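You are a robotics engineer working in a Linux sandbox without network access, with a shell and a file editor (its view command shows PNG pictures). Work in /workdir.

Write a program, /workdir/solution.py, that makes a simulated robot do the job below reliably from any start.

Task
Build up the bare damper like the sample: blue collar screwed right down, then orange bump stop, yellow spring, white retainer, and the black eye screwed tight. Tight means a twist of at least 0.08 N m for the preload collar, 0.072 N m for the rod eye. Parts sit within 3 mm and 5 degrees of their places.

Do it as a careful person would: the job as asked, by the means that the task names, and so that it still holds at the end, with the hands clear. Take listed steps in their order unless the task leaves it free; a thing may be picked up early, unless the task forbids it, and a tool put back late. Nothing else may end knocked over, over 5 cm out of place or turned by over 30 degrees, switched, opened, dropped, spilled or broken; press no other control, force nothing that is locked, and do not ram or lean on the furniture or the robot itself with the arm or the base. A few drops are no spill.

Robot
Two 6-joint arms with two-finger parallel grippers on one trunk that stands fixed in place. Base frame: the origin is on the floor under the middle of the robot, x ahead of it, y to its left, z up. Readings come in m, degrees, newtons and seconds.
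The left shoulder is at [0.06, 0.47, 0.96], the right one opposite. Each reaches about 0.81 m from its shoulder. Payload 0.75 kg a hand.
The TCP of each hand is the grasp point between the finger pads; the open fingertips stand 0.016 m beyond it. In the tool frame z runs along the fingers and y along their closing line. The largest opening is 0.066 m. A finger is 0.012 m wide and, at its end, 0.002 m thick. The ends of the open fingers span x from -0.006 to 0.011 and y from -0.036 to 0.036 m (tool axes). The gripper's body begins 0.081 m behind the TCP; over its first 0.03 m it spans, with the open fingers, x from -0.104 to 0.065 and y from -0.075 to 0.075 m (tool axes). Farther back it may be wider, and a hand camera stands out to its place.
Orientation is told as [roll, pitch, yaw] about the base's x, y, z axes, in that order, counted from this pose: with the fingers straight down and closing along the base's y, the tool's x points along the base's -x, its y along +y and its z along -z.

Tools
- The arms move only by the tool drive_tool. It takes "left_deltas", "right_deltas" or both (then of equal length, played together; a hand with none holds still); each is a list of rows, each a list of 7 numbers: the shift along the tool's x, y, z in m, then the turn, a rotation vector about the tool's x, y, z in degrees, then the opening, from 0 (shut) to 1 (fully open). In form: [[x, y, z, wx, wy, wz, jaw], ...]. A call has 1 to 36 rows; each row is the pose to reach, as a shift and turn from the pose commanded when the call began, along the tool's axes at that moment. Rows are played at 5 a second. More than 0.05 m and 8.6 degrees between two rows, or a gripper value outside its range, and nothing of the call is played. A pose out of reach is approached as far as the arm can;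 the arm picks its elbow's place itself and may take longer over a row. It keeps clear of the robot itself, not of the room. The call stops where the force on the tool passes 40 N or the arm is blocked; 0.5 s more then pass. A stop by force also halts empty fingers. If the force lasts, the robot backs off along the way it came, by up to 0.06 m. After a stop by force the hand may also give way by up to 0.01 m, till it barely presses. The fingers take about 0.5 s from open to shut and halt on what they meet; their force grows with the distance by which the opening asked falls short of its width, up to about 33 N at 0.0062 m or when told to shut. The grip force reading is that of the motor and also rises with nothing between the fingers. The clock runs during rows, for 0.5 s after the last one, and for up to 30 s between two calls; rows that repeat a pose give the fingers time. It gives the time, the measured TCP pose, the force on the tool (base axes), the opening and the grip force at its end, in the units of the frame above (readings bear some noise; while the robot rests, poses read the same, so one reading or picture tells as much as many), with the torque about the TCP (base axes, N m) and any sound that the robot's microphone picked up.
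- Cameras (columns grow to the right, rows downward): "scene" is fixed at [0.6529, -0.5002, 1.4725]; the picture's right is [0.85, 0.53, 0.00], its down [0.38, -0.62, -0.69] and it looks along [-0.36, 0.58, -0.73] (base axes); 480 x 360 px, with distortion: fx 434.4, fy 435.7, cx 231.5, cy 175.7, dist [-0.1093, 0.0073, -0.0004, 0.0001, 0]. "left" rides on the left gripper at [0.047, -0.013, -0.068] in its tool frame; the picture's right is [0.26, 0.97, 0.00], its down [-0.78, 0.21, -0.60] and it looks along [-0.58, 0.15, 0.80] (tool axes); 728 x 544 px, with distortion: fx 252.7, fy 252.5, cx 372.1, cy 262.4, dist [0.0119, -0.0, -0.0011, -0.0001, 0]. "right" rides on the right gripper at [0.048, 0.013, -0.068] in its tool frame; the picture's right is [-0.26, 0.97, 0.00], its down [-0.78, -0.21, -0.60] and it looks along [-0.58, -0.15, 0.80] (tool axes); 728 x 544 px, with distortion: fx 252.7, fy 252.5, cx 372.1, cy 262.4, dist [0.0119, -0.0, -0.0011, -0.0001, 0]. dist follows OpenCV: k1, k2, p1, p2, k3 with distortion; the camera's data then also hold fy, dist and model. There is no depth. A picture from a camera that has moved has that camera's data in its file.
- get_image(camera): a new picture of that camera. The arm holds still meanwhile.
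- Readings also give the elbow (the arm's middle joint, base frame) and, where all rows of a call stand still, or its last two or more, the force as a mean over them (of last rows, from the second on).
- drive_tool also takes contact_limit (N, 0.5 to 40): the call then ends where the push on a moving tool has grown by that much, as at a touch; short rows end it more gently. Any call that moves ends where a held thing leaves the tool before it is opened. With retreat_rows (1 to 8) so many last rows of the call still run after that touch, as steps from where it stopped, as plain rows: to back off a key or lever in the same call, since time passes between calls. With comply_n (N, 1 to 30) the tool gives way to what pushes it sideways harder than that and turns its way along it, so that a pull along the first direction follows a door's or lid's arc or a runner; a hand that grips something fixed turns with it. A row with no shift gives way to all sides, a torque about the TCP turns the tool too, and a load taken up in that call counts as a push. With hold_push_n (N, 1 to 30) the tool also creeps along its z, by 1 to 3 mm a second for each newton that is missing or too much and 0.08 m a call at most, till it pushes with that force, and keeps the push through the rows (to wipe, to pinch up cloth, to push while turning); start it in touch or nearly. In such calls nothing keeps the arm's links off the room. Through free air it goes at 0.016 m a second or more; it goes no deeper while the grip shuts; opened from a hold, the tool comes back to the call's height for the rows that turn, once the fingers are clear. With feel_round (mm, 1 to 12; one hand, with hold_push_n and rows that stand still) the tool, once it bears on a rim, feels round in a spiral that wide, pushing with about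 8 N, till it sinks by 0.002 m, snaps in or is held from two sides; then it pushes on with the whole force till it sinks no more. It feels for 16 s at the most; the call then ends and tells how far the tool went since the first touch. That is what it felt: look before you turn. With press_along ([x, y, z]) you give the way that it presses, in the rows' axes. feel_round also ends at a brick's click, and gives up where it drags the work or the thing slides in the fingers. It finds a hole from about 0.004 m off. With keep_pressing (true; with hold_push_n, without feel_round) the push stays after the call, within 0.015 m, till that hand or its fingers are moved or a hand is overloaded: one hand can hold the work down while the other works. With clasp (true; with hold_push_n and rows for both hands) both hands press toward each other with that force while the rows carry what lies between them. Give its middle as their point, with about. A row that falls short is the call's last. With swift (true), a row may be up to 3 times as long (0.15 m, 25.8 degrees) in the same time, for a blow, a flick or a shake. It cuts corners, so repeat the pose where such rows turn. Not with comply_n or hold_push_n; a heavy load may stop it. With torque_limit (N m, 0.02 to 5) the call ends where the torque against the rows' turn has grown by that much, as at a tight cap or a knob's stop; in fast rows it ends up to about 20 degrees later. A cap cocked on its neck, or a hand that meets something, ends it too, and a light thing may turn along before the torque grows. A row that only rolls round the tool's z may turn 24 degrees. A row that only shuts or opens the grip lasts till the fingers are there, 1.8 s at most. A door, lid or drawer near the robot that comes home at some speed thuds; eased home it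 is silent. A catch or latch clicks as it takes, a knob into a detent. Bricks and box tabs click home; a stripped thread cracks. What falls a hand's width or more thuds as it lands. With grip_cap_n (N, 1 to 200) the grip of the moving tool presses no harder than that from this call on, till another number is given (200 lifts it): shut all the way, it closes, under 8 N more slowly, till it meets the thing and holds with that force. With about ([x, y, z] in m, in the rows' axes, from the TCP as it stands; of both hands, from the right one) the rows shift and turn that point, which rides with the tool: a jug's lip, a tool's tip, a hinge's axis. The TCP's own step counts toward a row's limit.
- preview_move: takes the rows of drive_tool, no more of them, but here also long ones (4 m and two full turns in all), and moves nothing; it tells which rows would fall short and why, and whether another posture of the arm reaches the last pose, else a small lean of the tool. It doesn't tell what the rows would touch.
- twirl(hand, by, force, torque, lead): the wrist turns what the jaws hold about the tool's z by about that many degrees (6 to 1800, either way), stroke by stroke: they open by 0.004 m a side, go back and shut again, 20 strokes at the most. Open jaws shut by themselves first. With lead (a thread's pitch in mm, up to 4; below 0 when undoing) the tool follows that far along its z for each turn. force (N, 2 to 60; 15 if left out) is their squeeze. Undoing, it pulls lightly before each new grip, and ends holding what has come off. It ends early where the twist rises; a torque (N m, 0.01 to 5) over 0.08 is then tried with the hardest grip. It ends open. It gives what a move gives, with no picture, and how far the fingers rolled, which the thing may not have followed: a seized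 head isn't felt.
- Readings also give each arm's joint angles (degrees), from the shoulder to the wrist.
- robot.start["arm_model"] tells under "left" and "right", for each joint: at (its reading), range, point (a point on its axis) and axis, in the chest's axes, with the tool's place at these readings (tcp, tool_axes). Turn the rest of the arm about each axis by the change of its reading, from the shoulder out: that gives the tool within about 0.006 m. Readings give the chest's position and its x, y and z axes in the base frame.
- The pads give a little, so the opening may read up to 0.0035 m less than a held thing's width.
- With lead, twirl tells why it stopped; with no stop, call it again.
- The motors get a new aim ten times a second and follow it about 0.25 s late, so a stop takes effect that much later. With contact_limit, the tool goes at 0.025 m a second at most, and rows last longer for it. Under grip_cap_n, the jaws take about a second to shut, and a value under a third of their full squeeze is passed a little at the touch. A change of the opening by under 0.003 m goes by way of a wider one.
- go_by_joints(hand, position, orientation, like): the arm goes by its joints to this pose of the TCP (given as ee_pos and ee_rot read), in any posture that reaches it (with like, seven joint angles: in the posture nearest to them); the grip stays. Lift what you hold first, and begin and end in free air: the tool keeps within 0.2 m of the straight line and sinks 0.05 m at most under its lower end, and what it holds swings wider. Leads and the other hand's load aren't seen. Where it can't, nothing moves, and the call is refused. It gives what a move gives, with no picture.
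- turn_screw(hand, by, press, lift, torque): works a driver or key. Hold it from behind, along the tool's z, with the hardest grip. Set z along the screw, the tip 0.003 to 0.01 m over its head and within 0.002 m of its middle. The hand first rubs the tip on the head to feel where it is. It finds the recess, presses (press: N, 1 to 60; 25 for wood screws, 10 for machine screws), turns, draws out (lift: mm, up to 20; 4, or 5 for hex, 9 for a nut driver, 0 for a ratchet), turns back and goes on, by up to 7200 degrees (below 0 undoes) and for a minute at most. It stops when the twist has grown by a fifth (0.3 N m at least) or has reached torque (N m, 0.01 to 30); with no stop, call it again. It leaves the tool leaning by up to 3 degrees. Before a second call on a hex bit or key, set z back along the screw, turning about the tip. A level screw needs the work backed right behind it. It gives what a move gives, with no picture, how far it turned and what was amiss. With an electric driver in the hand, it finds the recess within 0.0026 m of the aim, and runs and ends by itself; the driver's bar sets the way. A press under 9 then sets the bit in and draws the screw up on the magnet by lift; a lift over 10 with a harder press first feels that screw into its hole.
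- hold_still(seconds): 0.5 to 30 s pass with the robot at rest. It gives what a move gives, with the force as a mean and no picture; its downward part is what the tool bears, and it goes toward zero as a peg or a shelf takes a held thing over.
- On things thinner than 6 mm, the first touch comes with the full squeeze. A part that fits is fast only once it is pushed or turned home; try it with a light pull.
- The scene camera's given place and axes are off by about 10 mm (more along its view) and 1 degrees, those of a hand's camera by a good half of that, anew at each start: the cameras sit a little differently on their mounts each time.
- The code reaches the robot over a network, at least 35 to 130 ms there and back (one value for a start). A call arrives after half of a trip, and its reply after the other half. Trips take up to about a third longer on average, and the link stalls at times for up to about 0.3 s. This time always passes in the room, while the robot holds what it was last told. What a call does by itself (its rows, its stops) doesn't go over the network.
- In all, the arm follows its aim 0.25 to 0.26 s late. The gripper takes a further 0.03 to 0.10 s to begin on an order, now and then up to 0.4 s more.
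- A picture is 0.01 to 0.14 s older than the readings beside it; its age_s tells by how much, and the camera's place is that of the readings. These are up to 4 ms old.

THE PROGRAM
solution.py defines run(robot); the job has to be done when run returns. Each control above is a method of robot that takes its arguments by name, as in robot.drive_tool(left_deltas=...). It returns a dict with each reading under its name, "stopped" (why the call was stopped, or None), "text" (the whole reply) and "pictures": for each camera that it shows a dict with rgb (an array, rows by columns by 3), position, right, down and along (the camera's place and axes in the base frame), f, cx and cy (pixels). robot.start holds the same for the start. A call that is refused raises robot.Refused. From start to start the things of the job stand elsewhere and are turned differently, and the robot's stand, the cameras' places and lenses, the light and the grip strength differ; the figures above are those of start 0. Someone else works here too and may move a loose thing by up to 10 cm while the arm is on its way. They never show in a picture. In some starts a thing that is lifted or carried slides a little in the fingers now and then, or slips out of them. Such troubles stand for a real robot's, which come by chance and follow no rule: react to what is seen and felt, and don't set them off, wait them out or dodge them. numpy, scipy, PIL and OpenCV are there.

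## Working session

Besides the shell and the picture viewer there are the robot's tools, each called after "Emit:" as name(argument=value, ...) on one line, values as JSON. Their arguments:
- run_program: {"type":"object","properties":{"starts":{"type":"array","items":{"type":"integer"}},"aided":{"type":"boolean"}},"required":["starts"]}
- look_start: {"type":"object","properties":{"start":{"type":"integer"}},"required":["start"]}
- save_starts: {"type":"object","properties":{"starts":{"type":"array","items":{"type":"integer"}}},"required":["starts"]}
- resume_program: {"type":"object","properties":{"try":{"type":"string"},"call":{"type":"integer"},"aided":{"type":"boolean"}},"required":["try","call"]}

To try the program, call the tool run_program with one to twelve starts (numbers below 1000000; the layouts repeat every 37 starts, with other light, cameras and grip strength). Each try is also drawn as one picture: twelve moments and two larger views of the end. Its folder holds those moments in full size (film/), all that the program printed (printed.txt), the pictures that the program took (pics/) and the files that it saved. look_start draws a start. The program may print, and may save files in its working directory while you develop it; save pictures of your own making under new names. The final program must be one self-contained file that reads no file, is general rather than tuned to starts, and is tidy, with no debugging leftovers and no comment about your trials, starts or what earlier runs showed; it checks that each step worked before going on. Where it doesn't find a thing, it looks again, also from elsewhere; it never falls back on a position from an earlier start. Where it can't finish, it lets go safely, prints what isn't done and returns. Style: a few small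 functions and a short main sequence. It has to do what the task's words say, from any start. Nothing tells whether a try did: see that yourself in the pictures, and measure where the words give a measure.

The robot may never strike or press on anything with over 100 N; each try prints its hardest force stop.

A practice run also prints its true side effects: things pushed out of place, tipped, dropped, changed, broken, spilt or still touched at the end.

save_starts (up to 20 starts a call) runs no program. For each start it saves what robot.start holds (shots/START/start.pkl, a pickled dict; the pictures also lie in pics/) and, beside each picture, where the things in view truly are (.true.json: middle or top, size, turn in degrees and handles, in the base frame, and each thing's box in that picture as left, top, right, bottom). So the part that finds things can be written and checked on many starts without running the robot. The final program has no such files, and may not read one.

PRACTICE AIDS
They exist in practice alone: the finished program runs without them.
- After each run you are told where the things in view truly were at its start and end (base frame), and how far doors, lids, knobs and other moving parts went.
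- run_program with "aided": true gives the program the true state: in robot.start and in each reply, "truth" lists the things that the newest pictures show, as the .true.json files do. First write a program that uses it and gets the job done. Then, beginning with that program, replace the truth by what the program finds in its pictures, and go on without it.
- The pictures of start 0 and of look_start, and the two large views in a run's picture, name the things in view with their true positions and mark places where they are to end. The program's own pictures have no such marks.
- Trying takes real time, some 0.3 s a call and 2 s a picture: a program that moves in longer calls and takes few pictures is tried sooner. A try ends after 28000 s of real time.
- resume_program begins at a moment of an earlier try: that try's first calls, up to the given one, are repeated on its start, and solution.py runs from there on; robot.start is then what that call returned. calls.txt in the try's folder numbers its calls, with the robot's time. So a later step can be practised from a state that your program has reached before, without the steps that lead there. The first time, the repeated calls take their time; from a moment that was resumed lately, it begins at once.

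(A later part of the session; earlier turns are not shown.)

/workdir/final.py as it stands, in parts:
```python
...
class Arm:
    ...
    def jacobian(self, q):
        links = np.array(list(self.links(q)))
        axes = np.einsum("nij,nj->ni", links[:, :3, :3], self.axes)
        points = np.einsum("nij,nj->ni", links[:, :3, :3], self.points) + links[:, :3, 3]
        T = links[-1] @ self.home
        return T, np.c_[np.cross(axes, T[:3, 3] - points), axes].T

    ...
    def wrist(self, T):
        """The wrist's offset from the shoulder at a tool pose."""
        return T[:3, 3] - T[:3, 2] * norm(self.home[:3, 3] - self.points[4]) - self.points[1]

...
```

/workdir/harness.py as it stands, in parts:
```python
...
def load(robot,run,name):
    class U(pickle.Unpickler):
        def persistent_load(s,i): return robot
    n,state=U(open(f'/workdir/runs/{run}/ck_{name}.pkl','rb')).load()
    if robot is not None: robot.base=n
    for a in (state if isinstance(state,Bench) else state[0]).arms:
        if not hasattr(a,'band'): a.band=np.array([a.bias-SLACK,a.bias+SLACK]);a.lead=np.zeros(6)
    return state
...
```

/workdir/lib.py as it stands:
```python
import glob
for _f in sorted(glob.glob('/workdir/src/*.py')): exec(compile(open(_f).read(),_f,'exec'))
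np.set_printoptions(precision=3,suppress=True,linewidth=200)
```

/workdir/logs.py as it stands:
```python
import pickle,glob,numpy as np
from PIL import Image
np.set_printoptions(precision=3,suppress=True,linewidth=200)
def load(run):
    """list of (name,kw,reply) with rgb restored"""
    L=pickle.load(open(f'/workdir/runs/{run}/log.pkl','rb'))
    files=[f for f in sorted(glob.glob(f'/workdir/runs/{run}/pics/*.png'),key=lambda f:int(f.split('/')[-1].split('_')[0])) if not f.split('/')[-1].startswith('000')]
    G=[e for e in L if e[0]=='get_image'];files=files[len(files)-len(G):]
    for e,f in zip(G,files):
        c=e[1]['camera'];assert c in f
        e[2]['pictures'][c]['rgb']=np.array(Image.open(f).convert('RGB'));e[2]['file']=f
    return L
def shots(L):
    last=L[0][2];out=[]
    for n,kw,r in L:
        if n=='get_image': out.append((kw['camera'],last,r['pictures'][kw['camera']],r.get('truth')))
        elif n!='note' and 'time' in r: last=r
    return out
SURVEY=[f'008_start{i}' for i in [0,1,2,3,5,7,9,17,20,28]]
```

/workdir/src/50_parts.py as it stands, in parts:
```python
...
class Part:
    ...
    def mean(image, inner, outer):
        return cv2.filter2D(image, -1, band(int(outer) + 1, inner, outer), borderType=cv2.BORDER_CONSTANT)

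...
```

```bash
cd /workdir && cat > t_drift.py <<'EOF'
import sys,logs,numpy as np
from lib import *
np.set_printoptions(precision=1,suppress=True,linewidth=220)
L=logs.pickle.load(open(f'runs/{sys.argv[1]}/log.pkl','rb'));n=0
class R: start=L[0][2]
arms={h:Arm(R,h) for h in('left','right')}
for name,kw,r in L[1:]:
    if name!='note': n+=1;last=r;continue
    _,h,a0,aims,q0,q,band=r
    if int(sys.argv[2])<=n<=int(sys.argv[3]) and h[0]==sys.argv[4]:
        a=arms[h];A,Q=a.fk(aims[-1]),a.fk(q);g=gap(A,Q)
        print(n,len(aims),'pos',(Q[:3,3]*1000).round(),'gap',g[:3]*1000,'tool',g[:3]@Q[:3,:3]*1000,np.degrees(g[3:]),'aim-q',np.degrees(aims[-1]-q),'|',last.get('text','')[:0])
EOF
python t_drift.py 036_start87 1 260 r | awk 'NR%2==0' | cut -c1-200 | head -70
```

```text
4 9 pos [ 279. -101.  999.] gap [ 1.4  2.1 -2.9] tool [-0.1  2.2  3.2] [-0.3  0.2 -0. ] aim-q [-0.1  0.8 -0.6  0.1  0.1 -0.2] | 
8 26 pos [341.   1. 981.] gap [-1.1 -0.1 -3.2] tool [1.  0.8 3.1] [-0.   0.3  0.1] aim-q [ 0.  -0.1  0.7  0.2 -0.5 -0.1] | 
12 18 pos [ 449. -118.  977.] gap [ 1.8 -0.8 -3.6] tool [ 2.  -1.7  3.2] [-0.2  0.4  0.2] aim-q [-0.2  0.6 -0.4  0.1  0.3 -0.4] | 
16 21 pos [ 319. -220.  960.] gap [-0.2 -1.3  2.4] tool [-0.4 -0.5 -2.7] [ 0.3 -0.5 -0.3] aim-q [-0.  -0.7  0.4 -0.3 -0.4  0.4] | 
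36 1 pos [ 248. -380. 1053.] gap [ 0.   1.1 -0.2] tool [-0.   1.   0.2] [-0.1  0.1 -0.1] aim-q [ 0.4  0.2 -0.1 -0.1  0.   0.4] | 
38 8 pos [373.  73. 844.] gap [ 0.4 -3.1 -6.4] tool [ 5.1 -1.7  4.7] [-0.3  0.4  0.2] aim-q [-0.3  0.2  0.7  0.6 -0.5 -0.7] | 
42 7 pos [377.  68. 773.] gap [-0.1  1.9 -2.9] tool [-0.2  1.2  3.3] [0.6 0.1 0.3] aim-q [-0.1  0.4 -0.1  0.8 -0.8 -0.8] | 
44 3 pos [377.  72. 775.] gap [-0.5 -4.2 -7.2] tool [ 6.7 -1.5  4.7] [-0.5  0.6 -0.3] aim-q [-0.2  0.3  0.6  0.3 -0.3 -0.1] | 
47 2 pos [379.  71. 768.] gap [ 0.1 -0.9 -3.5] tool [ 2.2 -0.5  2.9] [ 0.1  0.2 -0.1] aim-q [-0.1  0.2  0.3  0.3 -0.6 -0.2] | 
50 9 pos [382.  65. 939.] gap [ 0.2  1.8 27. ] tool [-12.7  -0.1 -23.9] [ 2.2 -1.1 -0.2] aim-q [ 0.  -2.1 -0.7  0.1  0.4  0.2] | 
52 5 pos [475.   1. 918.] gap [ 0.7 -1.9 -5.7] tool [ 3.4 -1.6  4.8] [-0.4  0.1 -0.1] aim-q [-0.1  0.2  0.6 -0.2 -0.5  0. ] | 
56 3 pos [478.   5. 866.] gap [ 1.8 -0.1 -2. ] tool [-0.  -1.4  2.3] [ 0.2 -0.2 -0.1] aim-q [-0.1  0.2  0.1  0.  -0.6 -0. ] | 
58 3 pos [474.   2. 859.] gap [ 3.   0.3 20.8] tool [-11.   -2.6 -17.7] [ 1.4 -1.3 -0. ] aim-q [-0.2 -2.1  0.3  0.  -0.1 -0.2] | 
60 3 pos [475.   3. 862.] gap [ 5.4  1.6 24.2] tool [-14.9  -3.6 -19.5] [ 1.8 -1.6 -0.2] aim-q [-0.3 -2.  -0.3  0.  -0.2 -0.1] | 
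62 4 pos [476.  -0. 856.] gap [ 0.2 -1.2 -6.4] tool [ 3.5 -0.8  5.5] [-0.4  0.2 -0.3] aim-q [-0.   0.6  0.  -0.3 -0.1  0.4] | 
64 4 pos [475.   1. 853.] gap [ 0.5 -3.2 -9. ] tool [ 5.8 -2.3  7.3] [-1.   0.6  0.1] aim-q [-0.2  0.9 -0.2 -0.1  0.4 -0.3] | 
66 8 pos [474.   4. 814.] gap [ 0.1  0.6 -3.4] tool [1.5 0.6 3.1] [-0.1 -0.1 -0.3] aim-q [ 0.1  0.6 -0.6 -0.3  0.1  0.5] | 
68 15 pos [477.  -1. 809.] gap [ 1.2 -1.3 -2.9] tool [ 2.5 -0.8  2. ] [-0.   0.3  0.2] aim-q [-0.2  0.6 -0.7  0.2  0.5 -0.4] | 
70 2 pos [477.  -2. 805.] gap [ 0.4 -0.9 -3.4] tool [ 2.3 -0.1  2.7] [-0.1  0.3 -0.2] aim-q [-0.1  0.4 -0.2  0.   0.   0.1] | 
72 2 pos [473.   6. 807.] gap [ 0.1 -0.3 -3.3] tool [ 1.4 -0.3  3. ] [-0.2  0.   0. ] aim-q [ 0.   0.4 -0.1 -0.1 -0.1  0.1] | 
74 2 pos [477.  -2. 805.] gap [ 1.  -1.2 -3. ] tool [ 2.5 -0.7  2.2] [-0.1 -0.1 -0.1] aim-q [-0.1  0.2  0.2 -0.1 -0.3 -0.2] | 
76 2 pos [473.   5. 807.] gap [-0.3  0.3 -3.3] tool [1.9 0.2 2.8] [-0.3  0.1  0.3] aim-q [ 0.   0.4 -0.3  0.1 -0.  -0.3] | 
78 2 pos [477.  -2. 805.] gap [ 1.  -1.1 -3. ] tool [ 2.4 -0.6  2.3] [-0.   0.1 -0.5] aim-q [-0.1  0.2  0.2  0.1 -0.4  0.2] | 
80 2 pos [472.   5. 807.] gap [ 0.5 -0.  -3. ] tool [0.9 0.  2.9] [-0.3  0.1 -0.1] aim-q [-0.   0.7 -0.8  0.   0.4 -0.1] | 
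82 2 pos [477.  -1. 802.] gap [ 0.9 -1.8 -1.7] tool [ 2.5 -0.4  0.8] [-0.1 -0.2 -0.2] aim-q [-0.1 -0.2  0.7 -0.1 -0.5 -0.1] | 
84 2 pos [473.   5. 807.] gap [-0.3  1.1  0.5] tool [ 0.2  1.  -0.6] [ 0.1 -0.3  0.2] aim-q [ 0.1 -0.1  0.2 -0.3 -0.3  0.1] | 
86 3 pos [478.  -2. 804.] gap [ 0.3 -1.2 -3.3] tool [2.5 0.1 2.5] [-0.1  0.1 -0.2] aim-q [-0.1  0.1  0.5  0.  -0.5 -0.1] | 
88 15 pos [473.   4. 809.] gap [-0.1  1.3 -0.6] tool [0.5 1.3 0.5] [-0.1 -0.3 -0.2] aim-q [ 0.2  0.4 -0.6 -0.4  0.2  0.4] | 
90 15 pos [477.  -1. 807.] gap [ 1.  -1.3 -3.1] tool [ 2.6 -0.6  2.3] [-0.2  0.2 -0.1] aim-q [-0.1  0.5 -0.4 -0.   0.2  0. ] | 
92 2 pos [477.  -2. 803.] gap [ 0.6 -1.5 -3.7] tool [ 2.9 -0.1  2.7] [-0.1 -0.  -0. ] aim-q [-0.1  0.1  0.4  0.  -0.4 -0.3] | 
94 2 pos [473.   5. 808.] gap [-0.2  0.4 -2.2] tool [1.2 0.3 1.8] [-0.2 -0.2  0.2] aim-q [ 0.1  0.2  0.  -0.3 -0.2  0.1] | 
96 2 pos [477.  -2. 804.] gap [ 0.8 -0.3 -2.3] tool [ 1.4 -0.6  1.9] [-0.2  0.1  0.1] aim-q [-0.1  0.5 -0.6 -0.1  0.3 -0.1] | 
98 2 pos [473.   6. 807.] gap [-0.7 -0.7 -3.1] tool [ 2.  -0.8  2.5] [0.  0.1 0.1] aim-q [-0.  -0.1  0.7 -0.  -0.6  0.1] | 
100 2 pos [477.  -2. 802.] gap [ 0.4 -1.1 -3.3] tool [ 2.4 -0.   2.6] [-0.  -0.  -0.1] aim-q [-0.1  0.1  0.5  0.1 -0.6 -0.2] | 
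102 2 pos [473.   5. 805.] gap [-0.9  0.4 -3.1] tool [2.2 0.3 2.4] [-0.2 -0.2  0.1] aim-q [ 0.2  0.2  0.2 -0.4 -0.3  0.3] | 
104 2 pos [477.  -2. 802.] gap [ 0.5 -1.2 -3.1] tool [ 2.4 -0.1  2.3] [-0.3  0.2  0. ] aim-q [-0.1  0.5 -0.4 -0.1  0.3  0. ] | 
106 2 pos [472.   5. 805.] gap [ 0.2 -0.2 -2.8] tool [ 1.1 -0.2  2.6] [-0.3  0.   0.1] aim-q [ 0.   0.5 -0.4 -0.1  0.1 -0.1] | 
108 2 pos [477.  -3. 801.] gap [ 0.4 -0.3 -2.5] tool [ 1.4 -0.3  2.1] [-0.3  0.2 -0.1] aim-q [-0.   0.5 -0.7 -0.2  0.4  0.3] | 
110 2 pos [473.   4. 804.] gap [-0.2  0.5 -2.8] tool [1.5 0.4 2.4] [-0.2  0.1  0.1] aim-q [ 0.   0.5 -0.4 -0.   0.1 -0.1] | 
112 2 pos [477.  -3. 801.] gap [ 0.1 -0.2 -2.6] tool [ 1.3 -0.   2.3] [-0.1  0.1 -0. ] aim-q [-0.   0.3 -0.1  0.1 -0.1 -0. ] | 
114 2 pos [473.   5. 803.] gap [-0.4 -0.2 -3.1] tool [ 1.8 -0.3  2.5] [-0.3  0.   0.2] aim-q [ 0.   0.3 -0.  -0.1 -0.1 -0.1] | 
116 2 pos [477.  -2. 800.] gap [ 0.7 -0.9 -2.5] tool [ 2.  -0.4  1.8] [-0.1  0.1 -0.2] aim-q [-0.1  0.2  0.   0.  -0.2  0.1] | 
118 2 pos [473.   4. 804.] gap [-0.4  0.7 -4.4] tool [2.4 0.6 3.7] [-0.3 -0.1  0.2] aim-q [ 0.1  0.6 -0.4 -0.2 -0.1 -0. ] | 
120 2 pos [477.  -2. 801.] gap [ 1.2 -1.1 -3.2] tool [ 2.5 -0.8  2.4] [ 0.1 -0.  -0.4] aim-q [-0.1  0.1  0.5  0.1 -0.7  0. ] | 
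122 2 pos [473.   5. 804.] gap [ 0.8 -0.4  0.6] tool [-1.  -0.4 -0.2] [ 0.  -0.2 -0.4] aim-q [ 0.   0.1 -0.2 -0.3  0.2  0.5] | 
124 3 pos [477.  -1. 804.] gap [ 1.2 -1.7 -9.7] tool [ 5.8 -0.5  8.1] [-0.7  0.2 -0.5] aim-q [-0.1  1.1 -0.5 -0.5 -0.3  0.5] | 
126 2 pos [477.  -2. 799.] gap [ 2.4 -1.2 -7.3] tool [ 4.5 -1.9  6. ] [-0.5 -0.  -0.6] aim-q [-0.1  1.  -0.7 -0.5 -0.2  0.6] | 
128 2 pos [477.  -1. 801.] gap [-0.1  0.  -1.6] tool [0.6 0.1 1.5] [-0.1 -0.2 -0.4] aim-q [ 0.1 -0.2  0.7 -0.2 -0.8  0.3] | 
130 3 pos [478.  -3. 794.] gap [-3.1 -0.7 -8.8] tool [3.4 3.3 8. ] [-0.3  0.2 -0.2] aim-q [ 0.2  0.1  1.4  0.1 -1.3 -0.1] | 
132 3 pos [479.   1. 804.] gap [ 0.4  2.1 17.4] tool [ -8.8  -1.4 -15.1] [ 1.  -1.6 -0.6] aim-q [ 0.3 -3.   2.7 -0.2 -1.8  0.3] | 
134 3 pos [480.  -2. 801.] gap [-1.2  3.3 17.8] tool [-10.3  -0.1 -14.9] [ 1.  -1.3 -0.3] aim-q [ 0.4 -2.8  2.2 -0.1 -1.2  0.3] | 
136 3 pos [481.   3. 810.] gap [ 1.2  4.  17.3] tool [-10.3  -2.9 -14.3] [ 1.3 -1.5 -0.3] aim-q [ 0.2 -2.2  1.4  0.1 -1.2  0.1] | 
138 3 pos [478.  -1. 804.] gap [ 0.3 -0.5 -6.8] tool [3.3 0.1 6. ] [-0.3  0.  -0.7] aim-q [ 0.1  0.5  0.3 -0.3 -0.8  0.7] | 
140 17 pos [473.   0. 807.] gap [-0.4  3.5 15.4] tool [ -9.3   1.7 -12.7] [ 1.7 -0.4 -2.3] aim-q [ 0.4 -1.8  0.8 -0.9 -0.7  3.5] | 
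142 7 pos [479.  -2. 803.] gap [-1.9  0.3 -8. ] tool [2.6 2.  7.5] [-0.2  0.2 -0.2] aim-q [ 0.2  0.5  0.6  0.1 -0.9  0. ] | 
144 3 pos [476.  -3. 798.] gap [-0.7  2.8 -2.9] tool [-1.4  0.1  3.8] [ 0.2 -0.4 -0.2] aim-q [ 0.3  0.2  0.2 -0.1 -1.   0.1] | 
146 2 pos [477.  -1. 798.] gap [-1.1  1.9 -2.2] tool [-1.   0.7  2.8] [ 0.  -0.1 -0.2] aim-q [ 0.2  0.2  0.1 -0.1 -0.5  0.3] | 
148 2 pos [473.   2. 802.] gap [-0.3  3.3 16.5] tool [ -9.7   1.8 -13.6] [ 1.3 -1.1 -0.8] aim-q [ 0.4 -2.   1.  -0.9 -0.8  1.8] | 
150 3 pos [474.  -5. 796.] gap [-2.6 -2.3 -9.1] tool [5.2 3.2 7.6] [-0.6  0.5 -0.2] aim-q [ 0.1  0.4  0.9 -0.1 -0.6  0.1] | 
152 3 pos [478.   0. 803.] gap [-2.2 -2.3 -7. ] tool [4.4 2.8 5.6] [-0.2  0.1 -0.2] aim-q [ 0.  -0.3  1.9  0.1 -1.4 -0.3] | 
154 3 pos [478.  -1. 801.] gap [ 0.4 -0.6 -2.3] tool [ 1.5 -0.2  1.9] [ 0.  -0.3 -0.5] aim-q [ 0.  -0.3  1.  -0.1 -1.1  0.2] | 
156 17 pos [476.  -2. 802.] gap [-2.7  6.7 19.1] tool [-14.    1.9 -14.7] [  4.2  -0.4 -35. ] aim-q [  5.1  -7.   11.2 -18.1 -14.9  49.1] | 
159 14 pos [473.   1. 939.] gap [ 1.2  1.1 20.7] tool [ -9.8  -2.  -18.2] [ 0.9 -1.5 -1.1] aim-q [ 0.2 -1.6 -0.7 -0.9  0.2  1.5] | 
161 8 pos [398. -27. 949.] gap [-2.6  2.6 10.3] tool [-5.3  3.4 -8.9] [ 0.8 -0.7 -0.9] aim-q [ 0.7 -0.9 -0.2 -1.1  0.2  2.1] | 
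164 13 pos [396. -30. 794.] gap [-0.8  0.5 -6.8] tool [3.  1.1 6. ] [-0.5  0.2 -1. ] aim-q [ 0.3  1.  -0.4 -1.6  0.   2.6] | 
166 3 pos [396. -27. 795.] gap [ 0.6  0.7 -5.1] tool [1.5 0.  5. ] [-0.3  0.1 -0.9] aim-q [ 0.2  0.8 -0.5 -1.2  0.   2. ] | 
168 3 pos [396. -26. 796.] gap [-1.1  2.4 -4.7] tool [1.  2.4 4.7] [-0.3 -0.  -0.4] aim-q [ 0.4  0.8 -0.5 -1.4  0.   1.9] | 
172 3 pos [398. -24. 770.] gap [-1.1 -0.5 -6.9] tool [4.  0.7 5.7] [-0.5  0.3 -0.8] aim-q [ 0.2  0.9 -0.3 -1.2  0.1  2. ] | 
174 3 pos [396. -27. 769.] gap [-0.5 -0.3 -6.8] tool [3.5 0.3 5.9] [-0.7  0.5 -1. ] aim-q [ 0.2  1.  -0.7 -1.4  0.5  2.4] | 
176 2 pos [397. -26. 770.] gap [-1.3 -1.  -7.2] tool [4.6 0.5 5.7] [-0.9  0.3 -1.1] aim-q [ 0.4  0.9 -0.4 -2.2  0.4  3.2] | 
```

```bash
cd /workdir && python t_drift.py 036_start87 126 260 r | awk '{print}' | cut -c1-170 | sed -n '1,200p' | awk -F'pos' '{print}' | grep -E "^(12[6-9]|13[0-9]|14[0-1]|17[7-9]|1[89][0-9]|2[0-9][0-9]) " | cut -c1-165 | tail -45; python - <<'EOF'
import pickle,re,collections
L=pickle.load(open('/workdir/runs/036_start87/log.pkl','rb'));n=0
for name,kw,r in L[1:]:
    if name=='note': continue
    n+=1
    if name=='drive_tool' and n<300:
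        t=r.get('text','').split('\n')[0]
        if r['stopped'] or 'short' in t or 'reach' in t: print(n,t[:200])
EOF
```

```text
138 3 pos [478.  -1. 804.] gap [ 0.3 -0.5 -6.8] tool [3.3 0.1 6. ] [-0.3  0.  -0.7] aim-q [ 0.1  0.5  0.3 -0.3 -0.8  0.7] | 
139 2 pos [477.  -1. 803.] gap [ 1.4 -0.6 -6.7] tool [ 3.6 -1.   5.8] [-0.1 -0.1 -0.9] aim-q [-0.   0.5  0.4 -0.2 -1.1  0.6] | 
140 17 pos [473.   0. 807.] gap [-0.4  3.5 15.4] tool [ -9.3   1.7 -12.7] [ 1.7 -0.4 -2.3] aim-q [ 0.4 -1.8  0.8 -0.9 -0.7  3.5] | 
141 2 pos [473.   1. 807.] gap [ 0.1  3.  15. ] tool [ -9.    1.3 -12.3] [ 1.1 -1.3 -0.3] aim-q [ 0.3 -1.8  0.8 -0.8 -0.7  1.1] | 
177 9 pos [398. -27. 794.] gap [ 2.1  4.5 16.1] tool [-11.4   0.8 -12.3] [ 1.  -1.  -0.8] aim-q [ 0.4 -1.5 -0.3 -1.6  0.5  2.4] | 
179 8 pos [401. -30. 948.] gap [-0.   2.4 15.2] tool [ -8.4   1.2 -12.9] [ 0.9 -1.2 -0.9] aim-q [ 0.5 -1.1 -0.7 -1.3  0.5  2. ] | 
180 4 pos [473.   2. 945.] gap [ 1.8  0.3 -5.8] tool [ 1.3 -1.   5.8] [-0.7  0.4 -1.2] aim-q [ 0.1  1.2 -1.3 -0.8  0.9  1.5] | 
181 5 pos [470.   2. 918.] gap [ 1.  -0.5 -8.5] tool [ 3.4 -0.9  7.7] [-0.9  0.3 -0.8] aim-q [ 0.1  1.1 -0.7 -0.8  0.5  1.2] | 
182 4 pos [474.   0. 913.] gap [ 0.8 -0.9 -9.4] tool [ 4.3 -1.   8.3] [-1.   0.2 -1.2] aim-q [ 0.2  1.1 -0.4 -1.3  0.3  1.8] | 
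184 3 pos [475.   2. 909.] gap [ 1.7 -0.2 -6.5] tool [ 2.  -1.3  6.3] [-0.6 -0.  -0.9] aim-q [ 0.1  0.9 -0.5 -1.1  0.1  1.4] | 
185 3 pos [476.   2. 908.] gap [ 0.1 -1.7 -8.1] tool [ 4.6 -1.   6.8] [-1.1  0.3 -0.9] aim-q [ 0.2  0.9 -0.3 -1.1  0.6  1.4] | 
186 3 pos [472.   1. 907.] gap [ 0.4  1.8 15.6] tool [ -8.2   0.6 -13.3] [ 0.8 -1.  -0.7] aim-q [ 0.3 -1.2 -0.5 -0.9  0.5  1.3] | 
187 3 pos [473.  -0. 908.] gap [ 3.3  2.5 18.5] tool [-11.7  -1.2 -14.9] [ 1.2 -1.4 -1. ] aim-q [ 0.2 -1.  -1.2 -1.   0.5  1.5] | 
188 3 pos [475.   0. 910.] gap [ 2.2  2.7 17. ] tool [-10.6  -0.2 -13.8] [ 1.  -1.4 -0.8] aim-q [ 0.3 -1.  -0.9 -1.   0.4  1.3] | 
189 3 pos [477.   1. 913.] gap [-1.8  2.  -8.1] tool [3.3 2.9 7.3] [-0.7  0.3 -0.5] aim-q [ 0.4  1.  -0.5 -0.8  0.2  1.2] | 
190 4 pos [476.   1. 903.] gap [ -1.3   1.8 -10.7] tool [4.2 2.4 9.8] [-0.8  0.3 -0.8] aim-q [ 0.5  1.3 -0.6 -1.   0.2  1.6] | 
191 4 pos [475.   1. 903.] gap [ -1.3   1.2 -13.3] tool [ 5.6  2.1 11.9] [-1.   0.5 -0.9] aim-q [ 0.4  1.5 -0.5 -1.   0.2  1.6] | 
192 4 pos [475.   1. 903.] gap [ -1.3   0.8 -16.2] tool [ 7.1  1.8 14.5] [-1.2  0.7 -0.9] aim-q [ 0.4  1.8 -0.5 -1.   0.1  1.6] | 
193 7 pos [474.   2. 912.] gap [-0.   0.7 16.3] tool [ -7.6   0.2 -14.5] [ 0.9 -1.2 -0.7] aim-q [ 0.3 -1.6  0.3 -0.9 -0.2  1.3] | 
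194 3 pos [474.   1. 912.] gap [ 0.5  0.8 16.1] tool [ -7.9  -0.2 -14.1] [ 0.9 -1.2 -0.9] aim-q [ 0.3 -1.5 -0.  -1.   0.1  1.5] | 
195 3 pos [474.  -0. 911.] gap [ -1.   -0.3 -12.9] tool [ 6.4  0.8 11.2] [-1.2  0.5 -0.9] aim-q [ 0.3  1.3 -0.2 -1.   0.2  1.5] | 
196 3 pos [473.   1. 909.] gap [ 0.4  2.  -9.4] tool [2.5 1.1 9.3] [-0.7  0.2 -0.6] aim-q [ 0.3  1.4 -0.8 -0.8  0.1  1.2] | 
197 3 pos [473.   1. 908.] gap [ 1.4  1.1 -8.1] tool [ 2.  -0.2  8.1] [-0.6  0.1 -0.8] aim-q [ 0.2  1.2 -0.8 -0.8  0.2  1.2] | 
198 3 pos [474.   1. 909.] gap [ 1.5  0.7 -8.2] tool [ 2.2 -0.5  8.1] [-0.6  0.1 -0.8] aim-q [ 0.1  1.2 -0.7 -0.8  0.1  1.2] | 
199 4 pos [474.   1. 903.] gap [  0.1  -0.3 -13.5] tool [ 5.9 -0.  12.1] [-1.1  0.7 -0.9] aim-q [ 0.2  1.6 -0.7 -0.8  0.4  1.3] | 
200 4 pos [474.   1. 898.] gap [ -0.4  -0.8 -11.3] tool [5.5 0.  9.9] [-1.   0.6 -0.8] aim-q [ 0.2  1.2 -0.4 -0.8  0.3  1.3] | 
201 3 pos [474.   1. 898.] gap [ 0.4  1.8 17.1] tool [ -9.    0.5 -14.6] [ 1.1 -1.3 -0.7] aim-q [ 0.3 -1.6  0.1 -1.  -0.2  1.4] | 
202 3 pos [473.   1. 897.] gap [-4.7  6.7 17.2] tool [ -9.5   7.5 -14.7] [ 1. -1. -0.] aim-q [ 0.9 -1.4 -0.4 -0.7  0.4  1.2] | 
203 3 pos [474.   0. 898.] gap [ 6.  -2.4 16.9] tool [ -9.4  -6.5 -14. ] [ 0.8 -1.2 -1.3] aim-q [-0.3 -1.2 -0.6 -1.   0.5  1.3] | 
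204 3 pos [474.   0. 898.] gap [ 0.5  2.6 16.7] tool [ -9.5   1.  -13.9] [ 0.7 -1.2 -0.5] aim-q [ 0.4 -1.2 -0.6 -1.1  0.5  1.3] | 
205 5 pos [476.  -1. 876.] gap [-1.  -0.2 -7.2] tool [3.3 1.2 6.4] [-0.7  0.3 -0.3] aim-q [ 0.2  0.7 -0.1 -0.6  0.   0.8] | 
206 10 pos [476.  -1. 856.] gap [ -3.6  -0.4 -12.9] tool [ 6.3  3.9 11.2] [-0.8  0.6 -0.7] aim-q [ 0.4  0.7  0.9 -0.5 -1.   1.1] | 
207 2 pos [475.  -1. 851.] gap [-2.2 -0.2 -7.9] tool [3.8 2.4 6.8] [-1.   0.4 -0.7] aim-q [ 0.4  0.7 -0.1 -1.   0.1  1.5] | 
209 10 pos [476.  -1. 947.] gap [-0.2  0.6 15.9] tool [ -7.1  -0.1 -14.2] [ 0.8 -1.4 -1.2] aim-q [ 0.4 -1.8  0.6 -1.  -0.7  1.5] | 
210 18 pos [ 260. -385. 1052.] gap [-6.8  2.5  3. ] tool [ 6.6  2.5 -3.4] [-1.   0.3 -1. ] aim-q [ 2.2 -0.5 -0.2 -0.9  1.5  3.2] | 
246 1 pos [ 259. -387. 1053.] gap [-3.5  4.5  2.3] tool [ 3.3  4.5 -2.5] [-1.1  0.  -0.9] aim-q [ 2.6  0.1 -0.5 -1.2  1.   3.4] | 
247 19 pos [ 542. -175.  944.] gap [-0.5 -0.2 -4.1] tool [ 2.3 -0.2  3.4] [-0.8 -0.2 -0.7] aim-q [ 0.4  0.5  0.1 -1.3  0.2  1.5] | 
248 9 pos [ 549. -184.  850.] gap [-4.1 -4.3 -9.5] tool [ 8.  -4.4  6.4] [-1.4  0.3 -0.9] aim-q [ 0.4  0.6  0.9 -2.1  0.3  2.5] | 
250 12 pos [ 549. -190.  802.] gap [ -4.3  -4.4 -10. ] tool [ 8.4 -4.5  6.8] [-1.5  0.6 -0.9] aim-q [ 0.3  0.9  0.4 -1.8  0.8  2.2] | 
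251 3 pos [ 548. -193.  799.] gap [-3.8 -5.4 -8.8] tool [ 7.3 -5.6  6. ] [-1.5  0.6 -0.8] aim-q [ 0.2  0.7  0.5 -1.8  0.7  2. ] | 
253 15 pos [ 551. -196.  931.] gap [-1.5  0.6 19.3] tool [ -7.    0.4 -18. ] [ 0.5 -1.9 -0.7] aim-q [ 0.5 -2.   0.2 -1.2  0.4  1.5] | 
254 16 pos [ 272. -230. 1018.] gap [-4.9  4.3  1. ] tool [ 3.9  4.7 -2.3] [-0.7  0.3 -0.7] aim-q [ 1.5  0.7 -0.9 -0.4  1.5  2. ] | 
256 9 pos [ 246. -126. 1003.] gap [-0.2  6.9 -4.2] tool [4.  6.3 3.1] [-0.9  0.3 -0.6] aim-q [ 0.3  2.1 -1.9  0.1  1.1  0.5] | 
258 14 pos [331. -84. 966.] gap [-1.7  3.4 -7.8] tool [5.3 0.  6.9] [-0.8  0.3 -1. ] aim-q [ 0.4  1.4 -0.8  0.   0.4  1.4] | 
260 26 pos [306. -25. 977.] gap [-2.   6.1 -5.6] tool [-1.8  6.1  5.7] [-0.7  0.6 -0.5] aim-q [ 0.5  1.8 -2.   0.1  1.1  0.9] | 
121 time: 280.3
127 time: 289.7
156 time: 335.8
```

```bash
cd /workdir && cat > t_est_data.py <<'EOF'
"""collects the drive notes of many runs in one file"""
import sys,glob,pickle,numpy as np
import logs
from lib import *
out=[]
for d in sorted(glob.glob('runs/03[3-9]_*'))+sorted(glob.glob('runs/04*')):
    try: L=pickle.load(open(d+'/log.pkl','rb'))
    except Exception as e: print(d,e);continue
    start={k:v for k,v in L[0][2].items() if k not in('pictures','truth')}
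    rows=[];n=0
    for name,kw,r in L[1:]:
        if name!='note': n+=1;last=r;lk=kw;continue
        if r[0]!='drive': continue
        _,h,a0,aims,q0,q,band=r
        rows.append(dict(n=n,h=h,a0=a0,aims=aims,q0=q0,q=q,band=band,stopped=last.get('stopped'),short='out of reach' in last.get('text',''),torque='torque_limit' in lk,width=last[h+'_grip_width']))
    out.append((d,start,rows))
pickle.dump(out,open('/tmp/est.pkl','wb'));print(len(out))
EOF
python t_est_data.py; cat > t_est0.py <<'EOF'
import pickle,numpy as np
from lib import *
np.set_printoptions(precision=2,suppress=True,linewidth=200)
D=pickle.load(open('/tmp/est.pkl','rb'))
W=[]
for d,start,rows in D:
    class R: pass
    R.start=start;arms={h:Arm(R,h) for h in('left','right')}
    w=[np.degrees(r['band'][1]-r['band'][0]) for r in rows if arms[r['h']].fk(r['q'])[2,3]<0.81 and r['width']>0.02]
    c=[np.degrees(r['band'][1]+r['band'][0])/2 for r in rows if arms[r['h']].fk(r['q'])[2,3]<0.81 and r['width']>0.02]
    print(d[5:],'width med',np.median(w,0),'max',np.max(w,0),'centre max',np.abs(c).max(0))
EOF
python t_est0.py
```

```text
32
033_start39 width med [0.34 0.97 1.13 0.19 0.75 0.49] max [0.46 2.62 1.23 0.25 0.84 0.49] centre max [0.05 1.04 0.43 0.1  0.38 0.1 ]
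033_start57 width med [0.41 1.99 0.78 0.69 0.37 0.64] max [0.69 2.46 1.12 1.17 0.71 1.07] centre max [0.35 0.78 0.26 1.1  0.51 0.83]
033_start66 width med [0.26 2.62 0.81 0.53 0.44 0.26] max [1.44 3.32 1.11 1.   0.78 0.99] centre max [0.6  1.37 0.65 0.92 0.68 1.15]
033_start68 width med [0.35 2.39 0.62 0.38 0.31 0.45] max [0.47 3.19 1.56 0.84 0.9  0.72] centre max [0.22 1.01 0.65 0.23 0.94 0.62]
033_start69 width med [0.26 2.27 0.94 0.32 0.38 0.66] max [1.26 2.75 1.67 2.33 0.89 2.07] centre max [0.37 0.81 0.43 1.32 0.44 1.29]
033_start71 width med [0.26 2.12 0.69 0.74 0.39 0.77] max [0.53 2.41 1.12 1.33 0.78 1.04] centre max [0.24 0.59 0.51 0.45 0.5  1.33]
033_start72 width med [0.26 2.3  0.62 0.49 0.43 0.4 ] max [0.49 2.89 1.22 1.11 0.86 1.04] centre max [0.29 0.87 0.57 0.55 0.8  1.06]
033_start73 width med [0.26 1.84 0.84 0.3  0.43 0.35] max [0.59 2.41 1.32 0.6  0.79 0.88] centre max [0.42 0.79 0.32 1.13 0.66 0.69]
034_start39 width med [0.26 2.59 1.07 0.23 0.67 0.39] max [0.49 3.64 1.82 0.84 1.14 0.84] centre max [0.27 1.39 0.72 0.83 0.61 0.55]
034_start66 width med [0.24 2.74 1.03 0.33 0.46 0.38] max [0.95 3.55 1.97 1.22 1.   1.01] centre max [0.41 1.29 0.78 0.81 0.52 0.92]
034_start73 width med [0.23 1.94 0.83 0.32 0.5  0.56] max [0.64 2.33 1.48 0.9  1.62 1.13] centre max [0.69 0.76 0.49 1.38 0.74 2.37]
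034_start74 width med [0.33 1.93 0.96 0.35 0.38 0.39] max [2.08 2.34 1.56 1.39 0.76 0.82] centre max [1.01 1.31 1.1  1.15 1.13 1.94]
034_start75 width med [0.39 1.99 0.64 0.46 0.55 0.48] max [0.75 2.58 1.1  0.91 0.94 1.36] centre max [0.58 0.98 0.86 0.91 1.   2.04]
034_start76 width med [0.26 2.1  1.02 0.5  0.35 0.69] max [0.7  3.28 1.78 1.11 1.06 1.27] centre max [0.4  0.98 1.03 0.77 0.96 0.69]
034_start77 width med [0.36 2.02 0.83 0.42 0.39 0.32] max [0.69 2.62 1.47 0.89 1.38 1.32] centre max [0.64 0.88 0.66 1.64 0.57 2.53]
034_start78 width med [0.29 2.49 0.72 0.4  0.38 0.43] max [1.12 2.9  1.16 1.7  0.63 1.67] centre max [0.84 1.03 0.49 1.07 0.55 1.66]
035_start79 width med [0.38 1.8  0.94 0.46 0.48 0.38] max [0.69 3.01 1.36 1.   0.86 1.41] centre max [0.35 1.15 0.96 0.68 0.74 1.78]
035_start80 width med [0.25 2.27 0.98 0.34 0.52 0.3 ] max [0.51 3.37 1.41 0.66 0.96 1.04] centre max [0.44 1.08 0.43 0.79 0.41 1.31]
035_start81 width med [0.29 2.15 0.79 0.5  0.46 0.59] max [0.63 3.13 1.43 1.79 1.04 1.32] centre max [0.37 1.15 0.68 0.48 0.55 1.17]
035_start82 width med [0.34 1.68 0.64 0.27 0.4  0.52] max [0.53 2.55 0.98 1.61 0.75 1.22] centre max [0.19 0.63 0.72 0.38 0.88 0.59]
035_start83 width med [0.31 2.92 0.66 0.27 0.37 0.53] max [0.63 3.61 1.5  0.72 1.31 1.03] centre max [0.29 1.61 0.82 0.76 0.52 1.7 ]
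035_start84 width med [0.31 1.82 0.74 0.69 0.36 0.4 ] max [0.66 2.41 1.5  1.87 1.3  1.5 ] centre max [0.61 0.66 1.25 0.82 0.81 1.22]
035_start85 width med [0.41 2.18 0.87 0.64 0.49 0.86] max [0.54 3.31 1.21 1.66 0.75 1.38] centre max [0.2  1.12 0.68 0.57 0.54 0.78]
035_start86 width med [0.2  3.07 1.23 0.37 0.56 0.5 ] max [0.58 3.75 1.91 1.15 1.03 1.53] centre max [0.37 1.68 1.13 1.13 0.67 1.75]
036_start87 width med [0.25 2.32 0.91 0.27 0.66 0.34] max [2.94 3.17 2.46 2.75 2.37 3.1 ] centre max [1.57 1.82 1.72 2.14 1.41 2.63]
036_start88 width med [0.3  2.29 0.75 0.34 0.43 0.6 ] max [1.36 3.08 1.11 1.01 0.93 0.89] centre max [0.91 1.01 0.78 0.98 0.97 1.74]
036_start89 width med [0.39 2.47 0.73 0.37 0.38 0.42] max [1.24 3.39 1.56 0.8  1.29 1.8 ] centre max [0.65 1.04 0.88 0.55 0.57 1.06]
036_start90 width med [0.34 2.14 1.18 0.43 0.64 0.58] max [0.91 3.36 1.92 1.08 1.17 1.38] centre max [0.79 1.4  0.85 1.46 0.47 2.64]
036_start91 width med [0.35 2.43 0.83 0.25 0.38 0.28] max [0.48 2.98 1.14 1.28 0.77 1.15] centre max [0.39 1.06 0.53 0.76 0.63 1.71]
036_start92 width med [0.42 2.34 0.87 0.26 0.44 0.35] max [1.24 2.73 1.44 0.69 0.79 1.09] centre max [0.62 0.98 0.56 0.53 0.77 1.14]
036_start93 width med [0.33 2.25 0.75 0.31 0.43 0.47] max [0.39 2.88 1.29 1.05 1.12 0.91] centre max [0.35 1.39 0.83 0.41 0.83 0.76]
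036_start94 width med [0.27 2.36 0.83 0.76 0.3  0.41] max [1.35 3.29 1.13 1.21 0.85 1.81] centre max [0.52 0.85 1.07 1.03 0.8  2.33]
```

```bash
cd /workdir && cat > t_est.py <<'EOF'
import pickle,numpy as np,sys
from lib import *
np.set_printoptions(precision=2,suppress=True,linewidth=200)
import os
if not os.path.exists('/tmp/est2.pkl'):
    D=pickle.load(open('/tmp/est.pkl','rb'));S=[]
    for d,start,rows in D:
        class R: pass
        R.start=start
        for h in('left','right'):
            a=Arm(R,h);seq=[];prev=np.array([-SLACK,SLACK])
            for r in rows:
                if r['h']!=h: continue
                T,J=a.jacobian(r['q'])
                r=dict(r,T=T,J=J,free=not np.array_equal(prev,r['band']));prev=r['band']
                # twist about the base origin
                X=np.eye(6);p=T[:3,3];X[:3,3:]=-np.array([[0,-p[2],p[1]],[p[2],0,-p[0]],[-p[1],p[0],0]])
                r['M']=np.linalg.solve(J.T@J+1e-5*np.eye(6),J.T@X)   # base twist -> joints
                r['N']=np.linalg.inv(X)@J
                r['reach']=norm(T[:2,3]-a.points[1,:2]);r['wr']=norm(a.wrist(T)[:2])
                seq.append(r)
            S.append((d+h[0],seq))
    pickle.dump(S,open('/tmp/est2.pkl','wb'))
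S=pickle.load(open('/tmp/est2.pkl','rb'))
def evaluate(make,show=False):
    E=[]
    for name,seq in S:
        f=make()
        for r in seq:
            if r['stopped'] or r['short']: f.reset();continue
            off=f.offset(r);lo,hi=f.band(r);q=r['q0'].copy()
            for aim in r['aims']: q=np.clip(q,aim+off-hi,aim+off-lo)
            lead=(2*(r['aims'][-1]+off-q)-lo-hi)/(hi-lo)
            if r['free']:
                e=r['J'][:3]@(q-r['q'])
                if r['T'][2,3]<0.93: E.append((norm(e[:2])*1000,abs(e[2])*1000,len(r['aims']),name,r['n']))
                f.update(r,r['aims'][-1]+off-r['q'],lead)
            else: f.passed(r)
    a=np.array([e[:3] for e in E])
    out=''
    for m in(a[:,2]>4,a[:,2]<=4):
        out+=f" | n{m.sum()} xy {np.percentile(a[m,0],[50,90,99,100])} z {np.percentile(a[m,1],[50,90,99,100])}"
    if show:
        for e in sorted(E,reverse=True)[:12]: print(e)
    return out,np.mean(a[:,0]**2),np.mean(a[:,1]**2)
class V0:
    def __init__(s,cap=None): s.b=np.array([-SLACK,SLACK]);s.cap=cap
    def reset(s): pass
    def passed(s,r): pass
    def offset(s,r): return 0
    def band(s,r): return s.b
    def update(s,r,lag,lead):
        for i,way in enumerate((-1,1)):
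            miss=lag-s.b[i];slid=(way*lead>0.99)&(way*(r['q']-r['q0'])>deg(0.08))
            hit=slid|(way*miss>0);s.b[i]+=TRUST*miss*hit
            if s.cap is not None: s.b[1-i]=np.where(hit,s.b[i]-way*np.clip(s.b[1]-s.b[0],SLACK,s.cap),s.b[1-i])
        s.b=s.b.mean(0)+np.outer((-1,1),np.maximum((s.b[1]-s.b[0])/2,SLACK/2))
class V2:
    "drift in the base frame + width; fixed gains"
    def __init__(s,gd,gw,gl,w0=deg([.13,1.1,.42,.17,.2,.2]),c=deg([0,-.55,0,0,0,0])): s.E=np.zeros(6);s.w=w0.copy();s.w0=w0;s.c=c;s.gd,s.gw,s.gl=map(np.array,(gd,gw,gl));s.last=np.zeros(6)
    def reset(s): s.E[:]=0
    def passed(s,r): pass
    def offset(s,r): return r['M']@s.E
    def band(s,r): return s.c-s.w,s.c+s.w
    def update(s,r,lag,lead):
        way=np.sign(lag-s.c);way=np.where(abs(lead)>0.99,np.sign(lead),way)
        miss=lag-s.c-way*s.w;slid=(way*lead>0.99)&(way*(r['q']-r['q0'])>deg(0.08));hit=slid|(way*miss>0)
        s.E-=r['N']@((s.gl if len(r['aims'])>4 else s.gd)*miss*hit)
        s.w=np.clip(s.w+s.gw*way*miss*hit,s.w0/2,s.w0*2)
if __name__=='__main__':
    print('V0',*evaluate(V0,True))
    print('V1',*evaluate(lambda:V0(deg([.45,3.4,1.3,.8,.8,.8]))))
    print('V1b',*evaluate(lambda:V0(deg([.35,3.0,1.0,.5,.5,.5]))))
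    for gd,gw,gl in((.5,.1,.7),(.4,.2,.6),([.6,.5,.4,.4,.4,.4],[.05,.5,.1,.05,.05,.05],[.8,.5,.5,.5,.5,.5]),([.6,.3,.4,.3,.3,.3],[.03,.4,.1,.03,.03,.03],[.8,.3,.5,.4,.4,.4])):
        print('V2',gd,gw,gl,*evaluate(lambda:V2(gd,gw,gl)))
EOF
rm -f /tmp/est2.pkl; time python t_est.py
```

```text
(np.float64(13.735983541006076), np.float64(1.492001488836381), 7, 'runs/036_start87r', 295)
(np.float64(12.3844834533348), np.float64(3.7941466271891424), 9, 'runs/036_start87r', 335)
(np.float64(12.297330482281016), np.float64(4.73991687517038), 6, 'runs/036_start87r', 340)
(np.float64(12.189604862223621), np.float64(4.588137800684072), 9, 'runs/036_start87r', 380)
(np.float64(11.556941138801632), np.float64(10.285419509742983), 9, 'runs/036_start88r', 222)
(np.float64(11.221654257961106), np.float64(0.4630904980096628), 3, 'runs/034_start78r', 252)
(np.float64(10.737718516208693), np.float64(6.738205420413719), 9, 'runs/036_start87r', 290)
(np.float64(10.375982688108769), np.float64(27.167107984509588), 9, 'runs/034_start66r', 50)
(np.float64(9.874551701595887), np.float64(19.062455462488835), 9, 'runs/036_start89r', 57)
(np.float64(9.70372156276647), np.float64(1.1722343905451948), 7, 'runs/036_start92r', 259)
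(np.float64(9.60555693959667), np.float64(0.3768911586894619), 3, 'runs/034_start74r', 264)
(np.float64(9.462945172249503), np.float64(0.7021476727497243), 3, 'runs/033_start66r', 235)
V0  | n1802 xy [ 1.2   3.2   7.52 13.74] z [ 1.38  4.98 16.51 27.17] | n2796 xy [ 1.08  2.37  4.87 11.22] z [ 1.15  3.48  7.24 11.7 ] 3.523557686493207 8.495425072932145
V1  | n1802 xy [ 1.18  2.98  6.08 11.53] z [ 1.46  4.91 15.74 23.02] | n2796 xy [1.06 2.31 4.14 9.77] z [ 1.14  3.4   6.6  13.21] 3.01513388463679 7.87284636424822
V1b  | n1802 xy [ 1.11  2.8   5.95 11.43] z [ 1.43  4.71 15.64 22.07] | n2796 xy [ 1.04  2.22  3.83 10.3 ] z [ 1.12  3.2   6.35 12.72] 2.710182446599383 7.3994286508683205
V2 0.5 0.1 0.7  | n1802 xy [ 0.98  2.26  5.57 10.43] z [ 0.81  3.72 13.72 21.03] | n2796 xy [ 0.94  2.04  3.8  11.51] z [ 0.95  3.39  7.18 12.38] 2.140522547611888 6.553158910792174
V2 0.4 0.2 0.6  | n1802 xy [ 0.98  2.29  5.84 10.16] z [ 0.8   3.46 14.18 23.35] | n2796 xy [ 0.95  2.17  3.93 11.36] z [ 0.98  3.17  5.96 11.09] 2.301008298849244 6.035343919249253
V2 [0.6, 0.5, 0.4, 0.4, 0.4, 0.4] [0.05, 0.5, 0.1, 0.05, 0.05, 0.05] [0.8, 0.5, 0.5, 0.5, 0.5, 0.5]  | n1802 xy [ 0.94  2.19  5.49 10.98] z [ 1.05  3.67 15.41 21.14] | n2796 xy [ 0.93  1.98  3.65 11.4 ] z [ 0.96  3.11  6.35 10.31] 2.0935209279502733 6.1577043785787575
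V2 [0.6, 0.3, 0.4, 0.3, 0.3, 0.3] [0.03, 0.4, 0.1, 0.03, 0.03, 0.03] [0.8, 0.3, 0.5, 0.4, 0.4, 0.4]  | n1802 xy [ 0.98  2.23  5.46 10.02] z [ 0.83  3.28 13.74 22.27] | n2796 xy [ 0.93  1.96  3.59 11.19] z [ 0.9   2.92  6.5  10.34] 2.091858357632509 5.616366282566898
real	0m8.441s
user	0m8.451s
sys	0m0.180s
```

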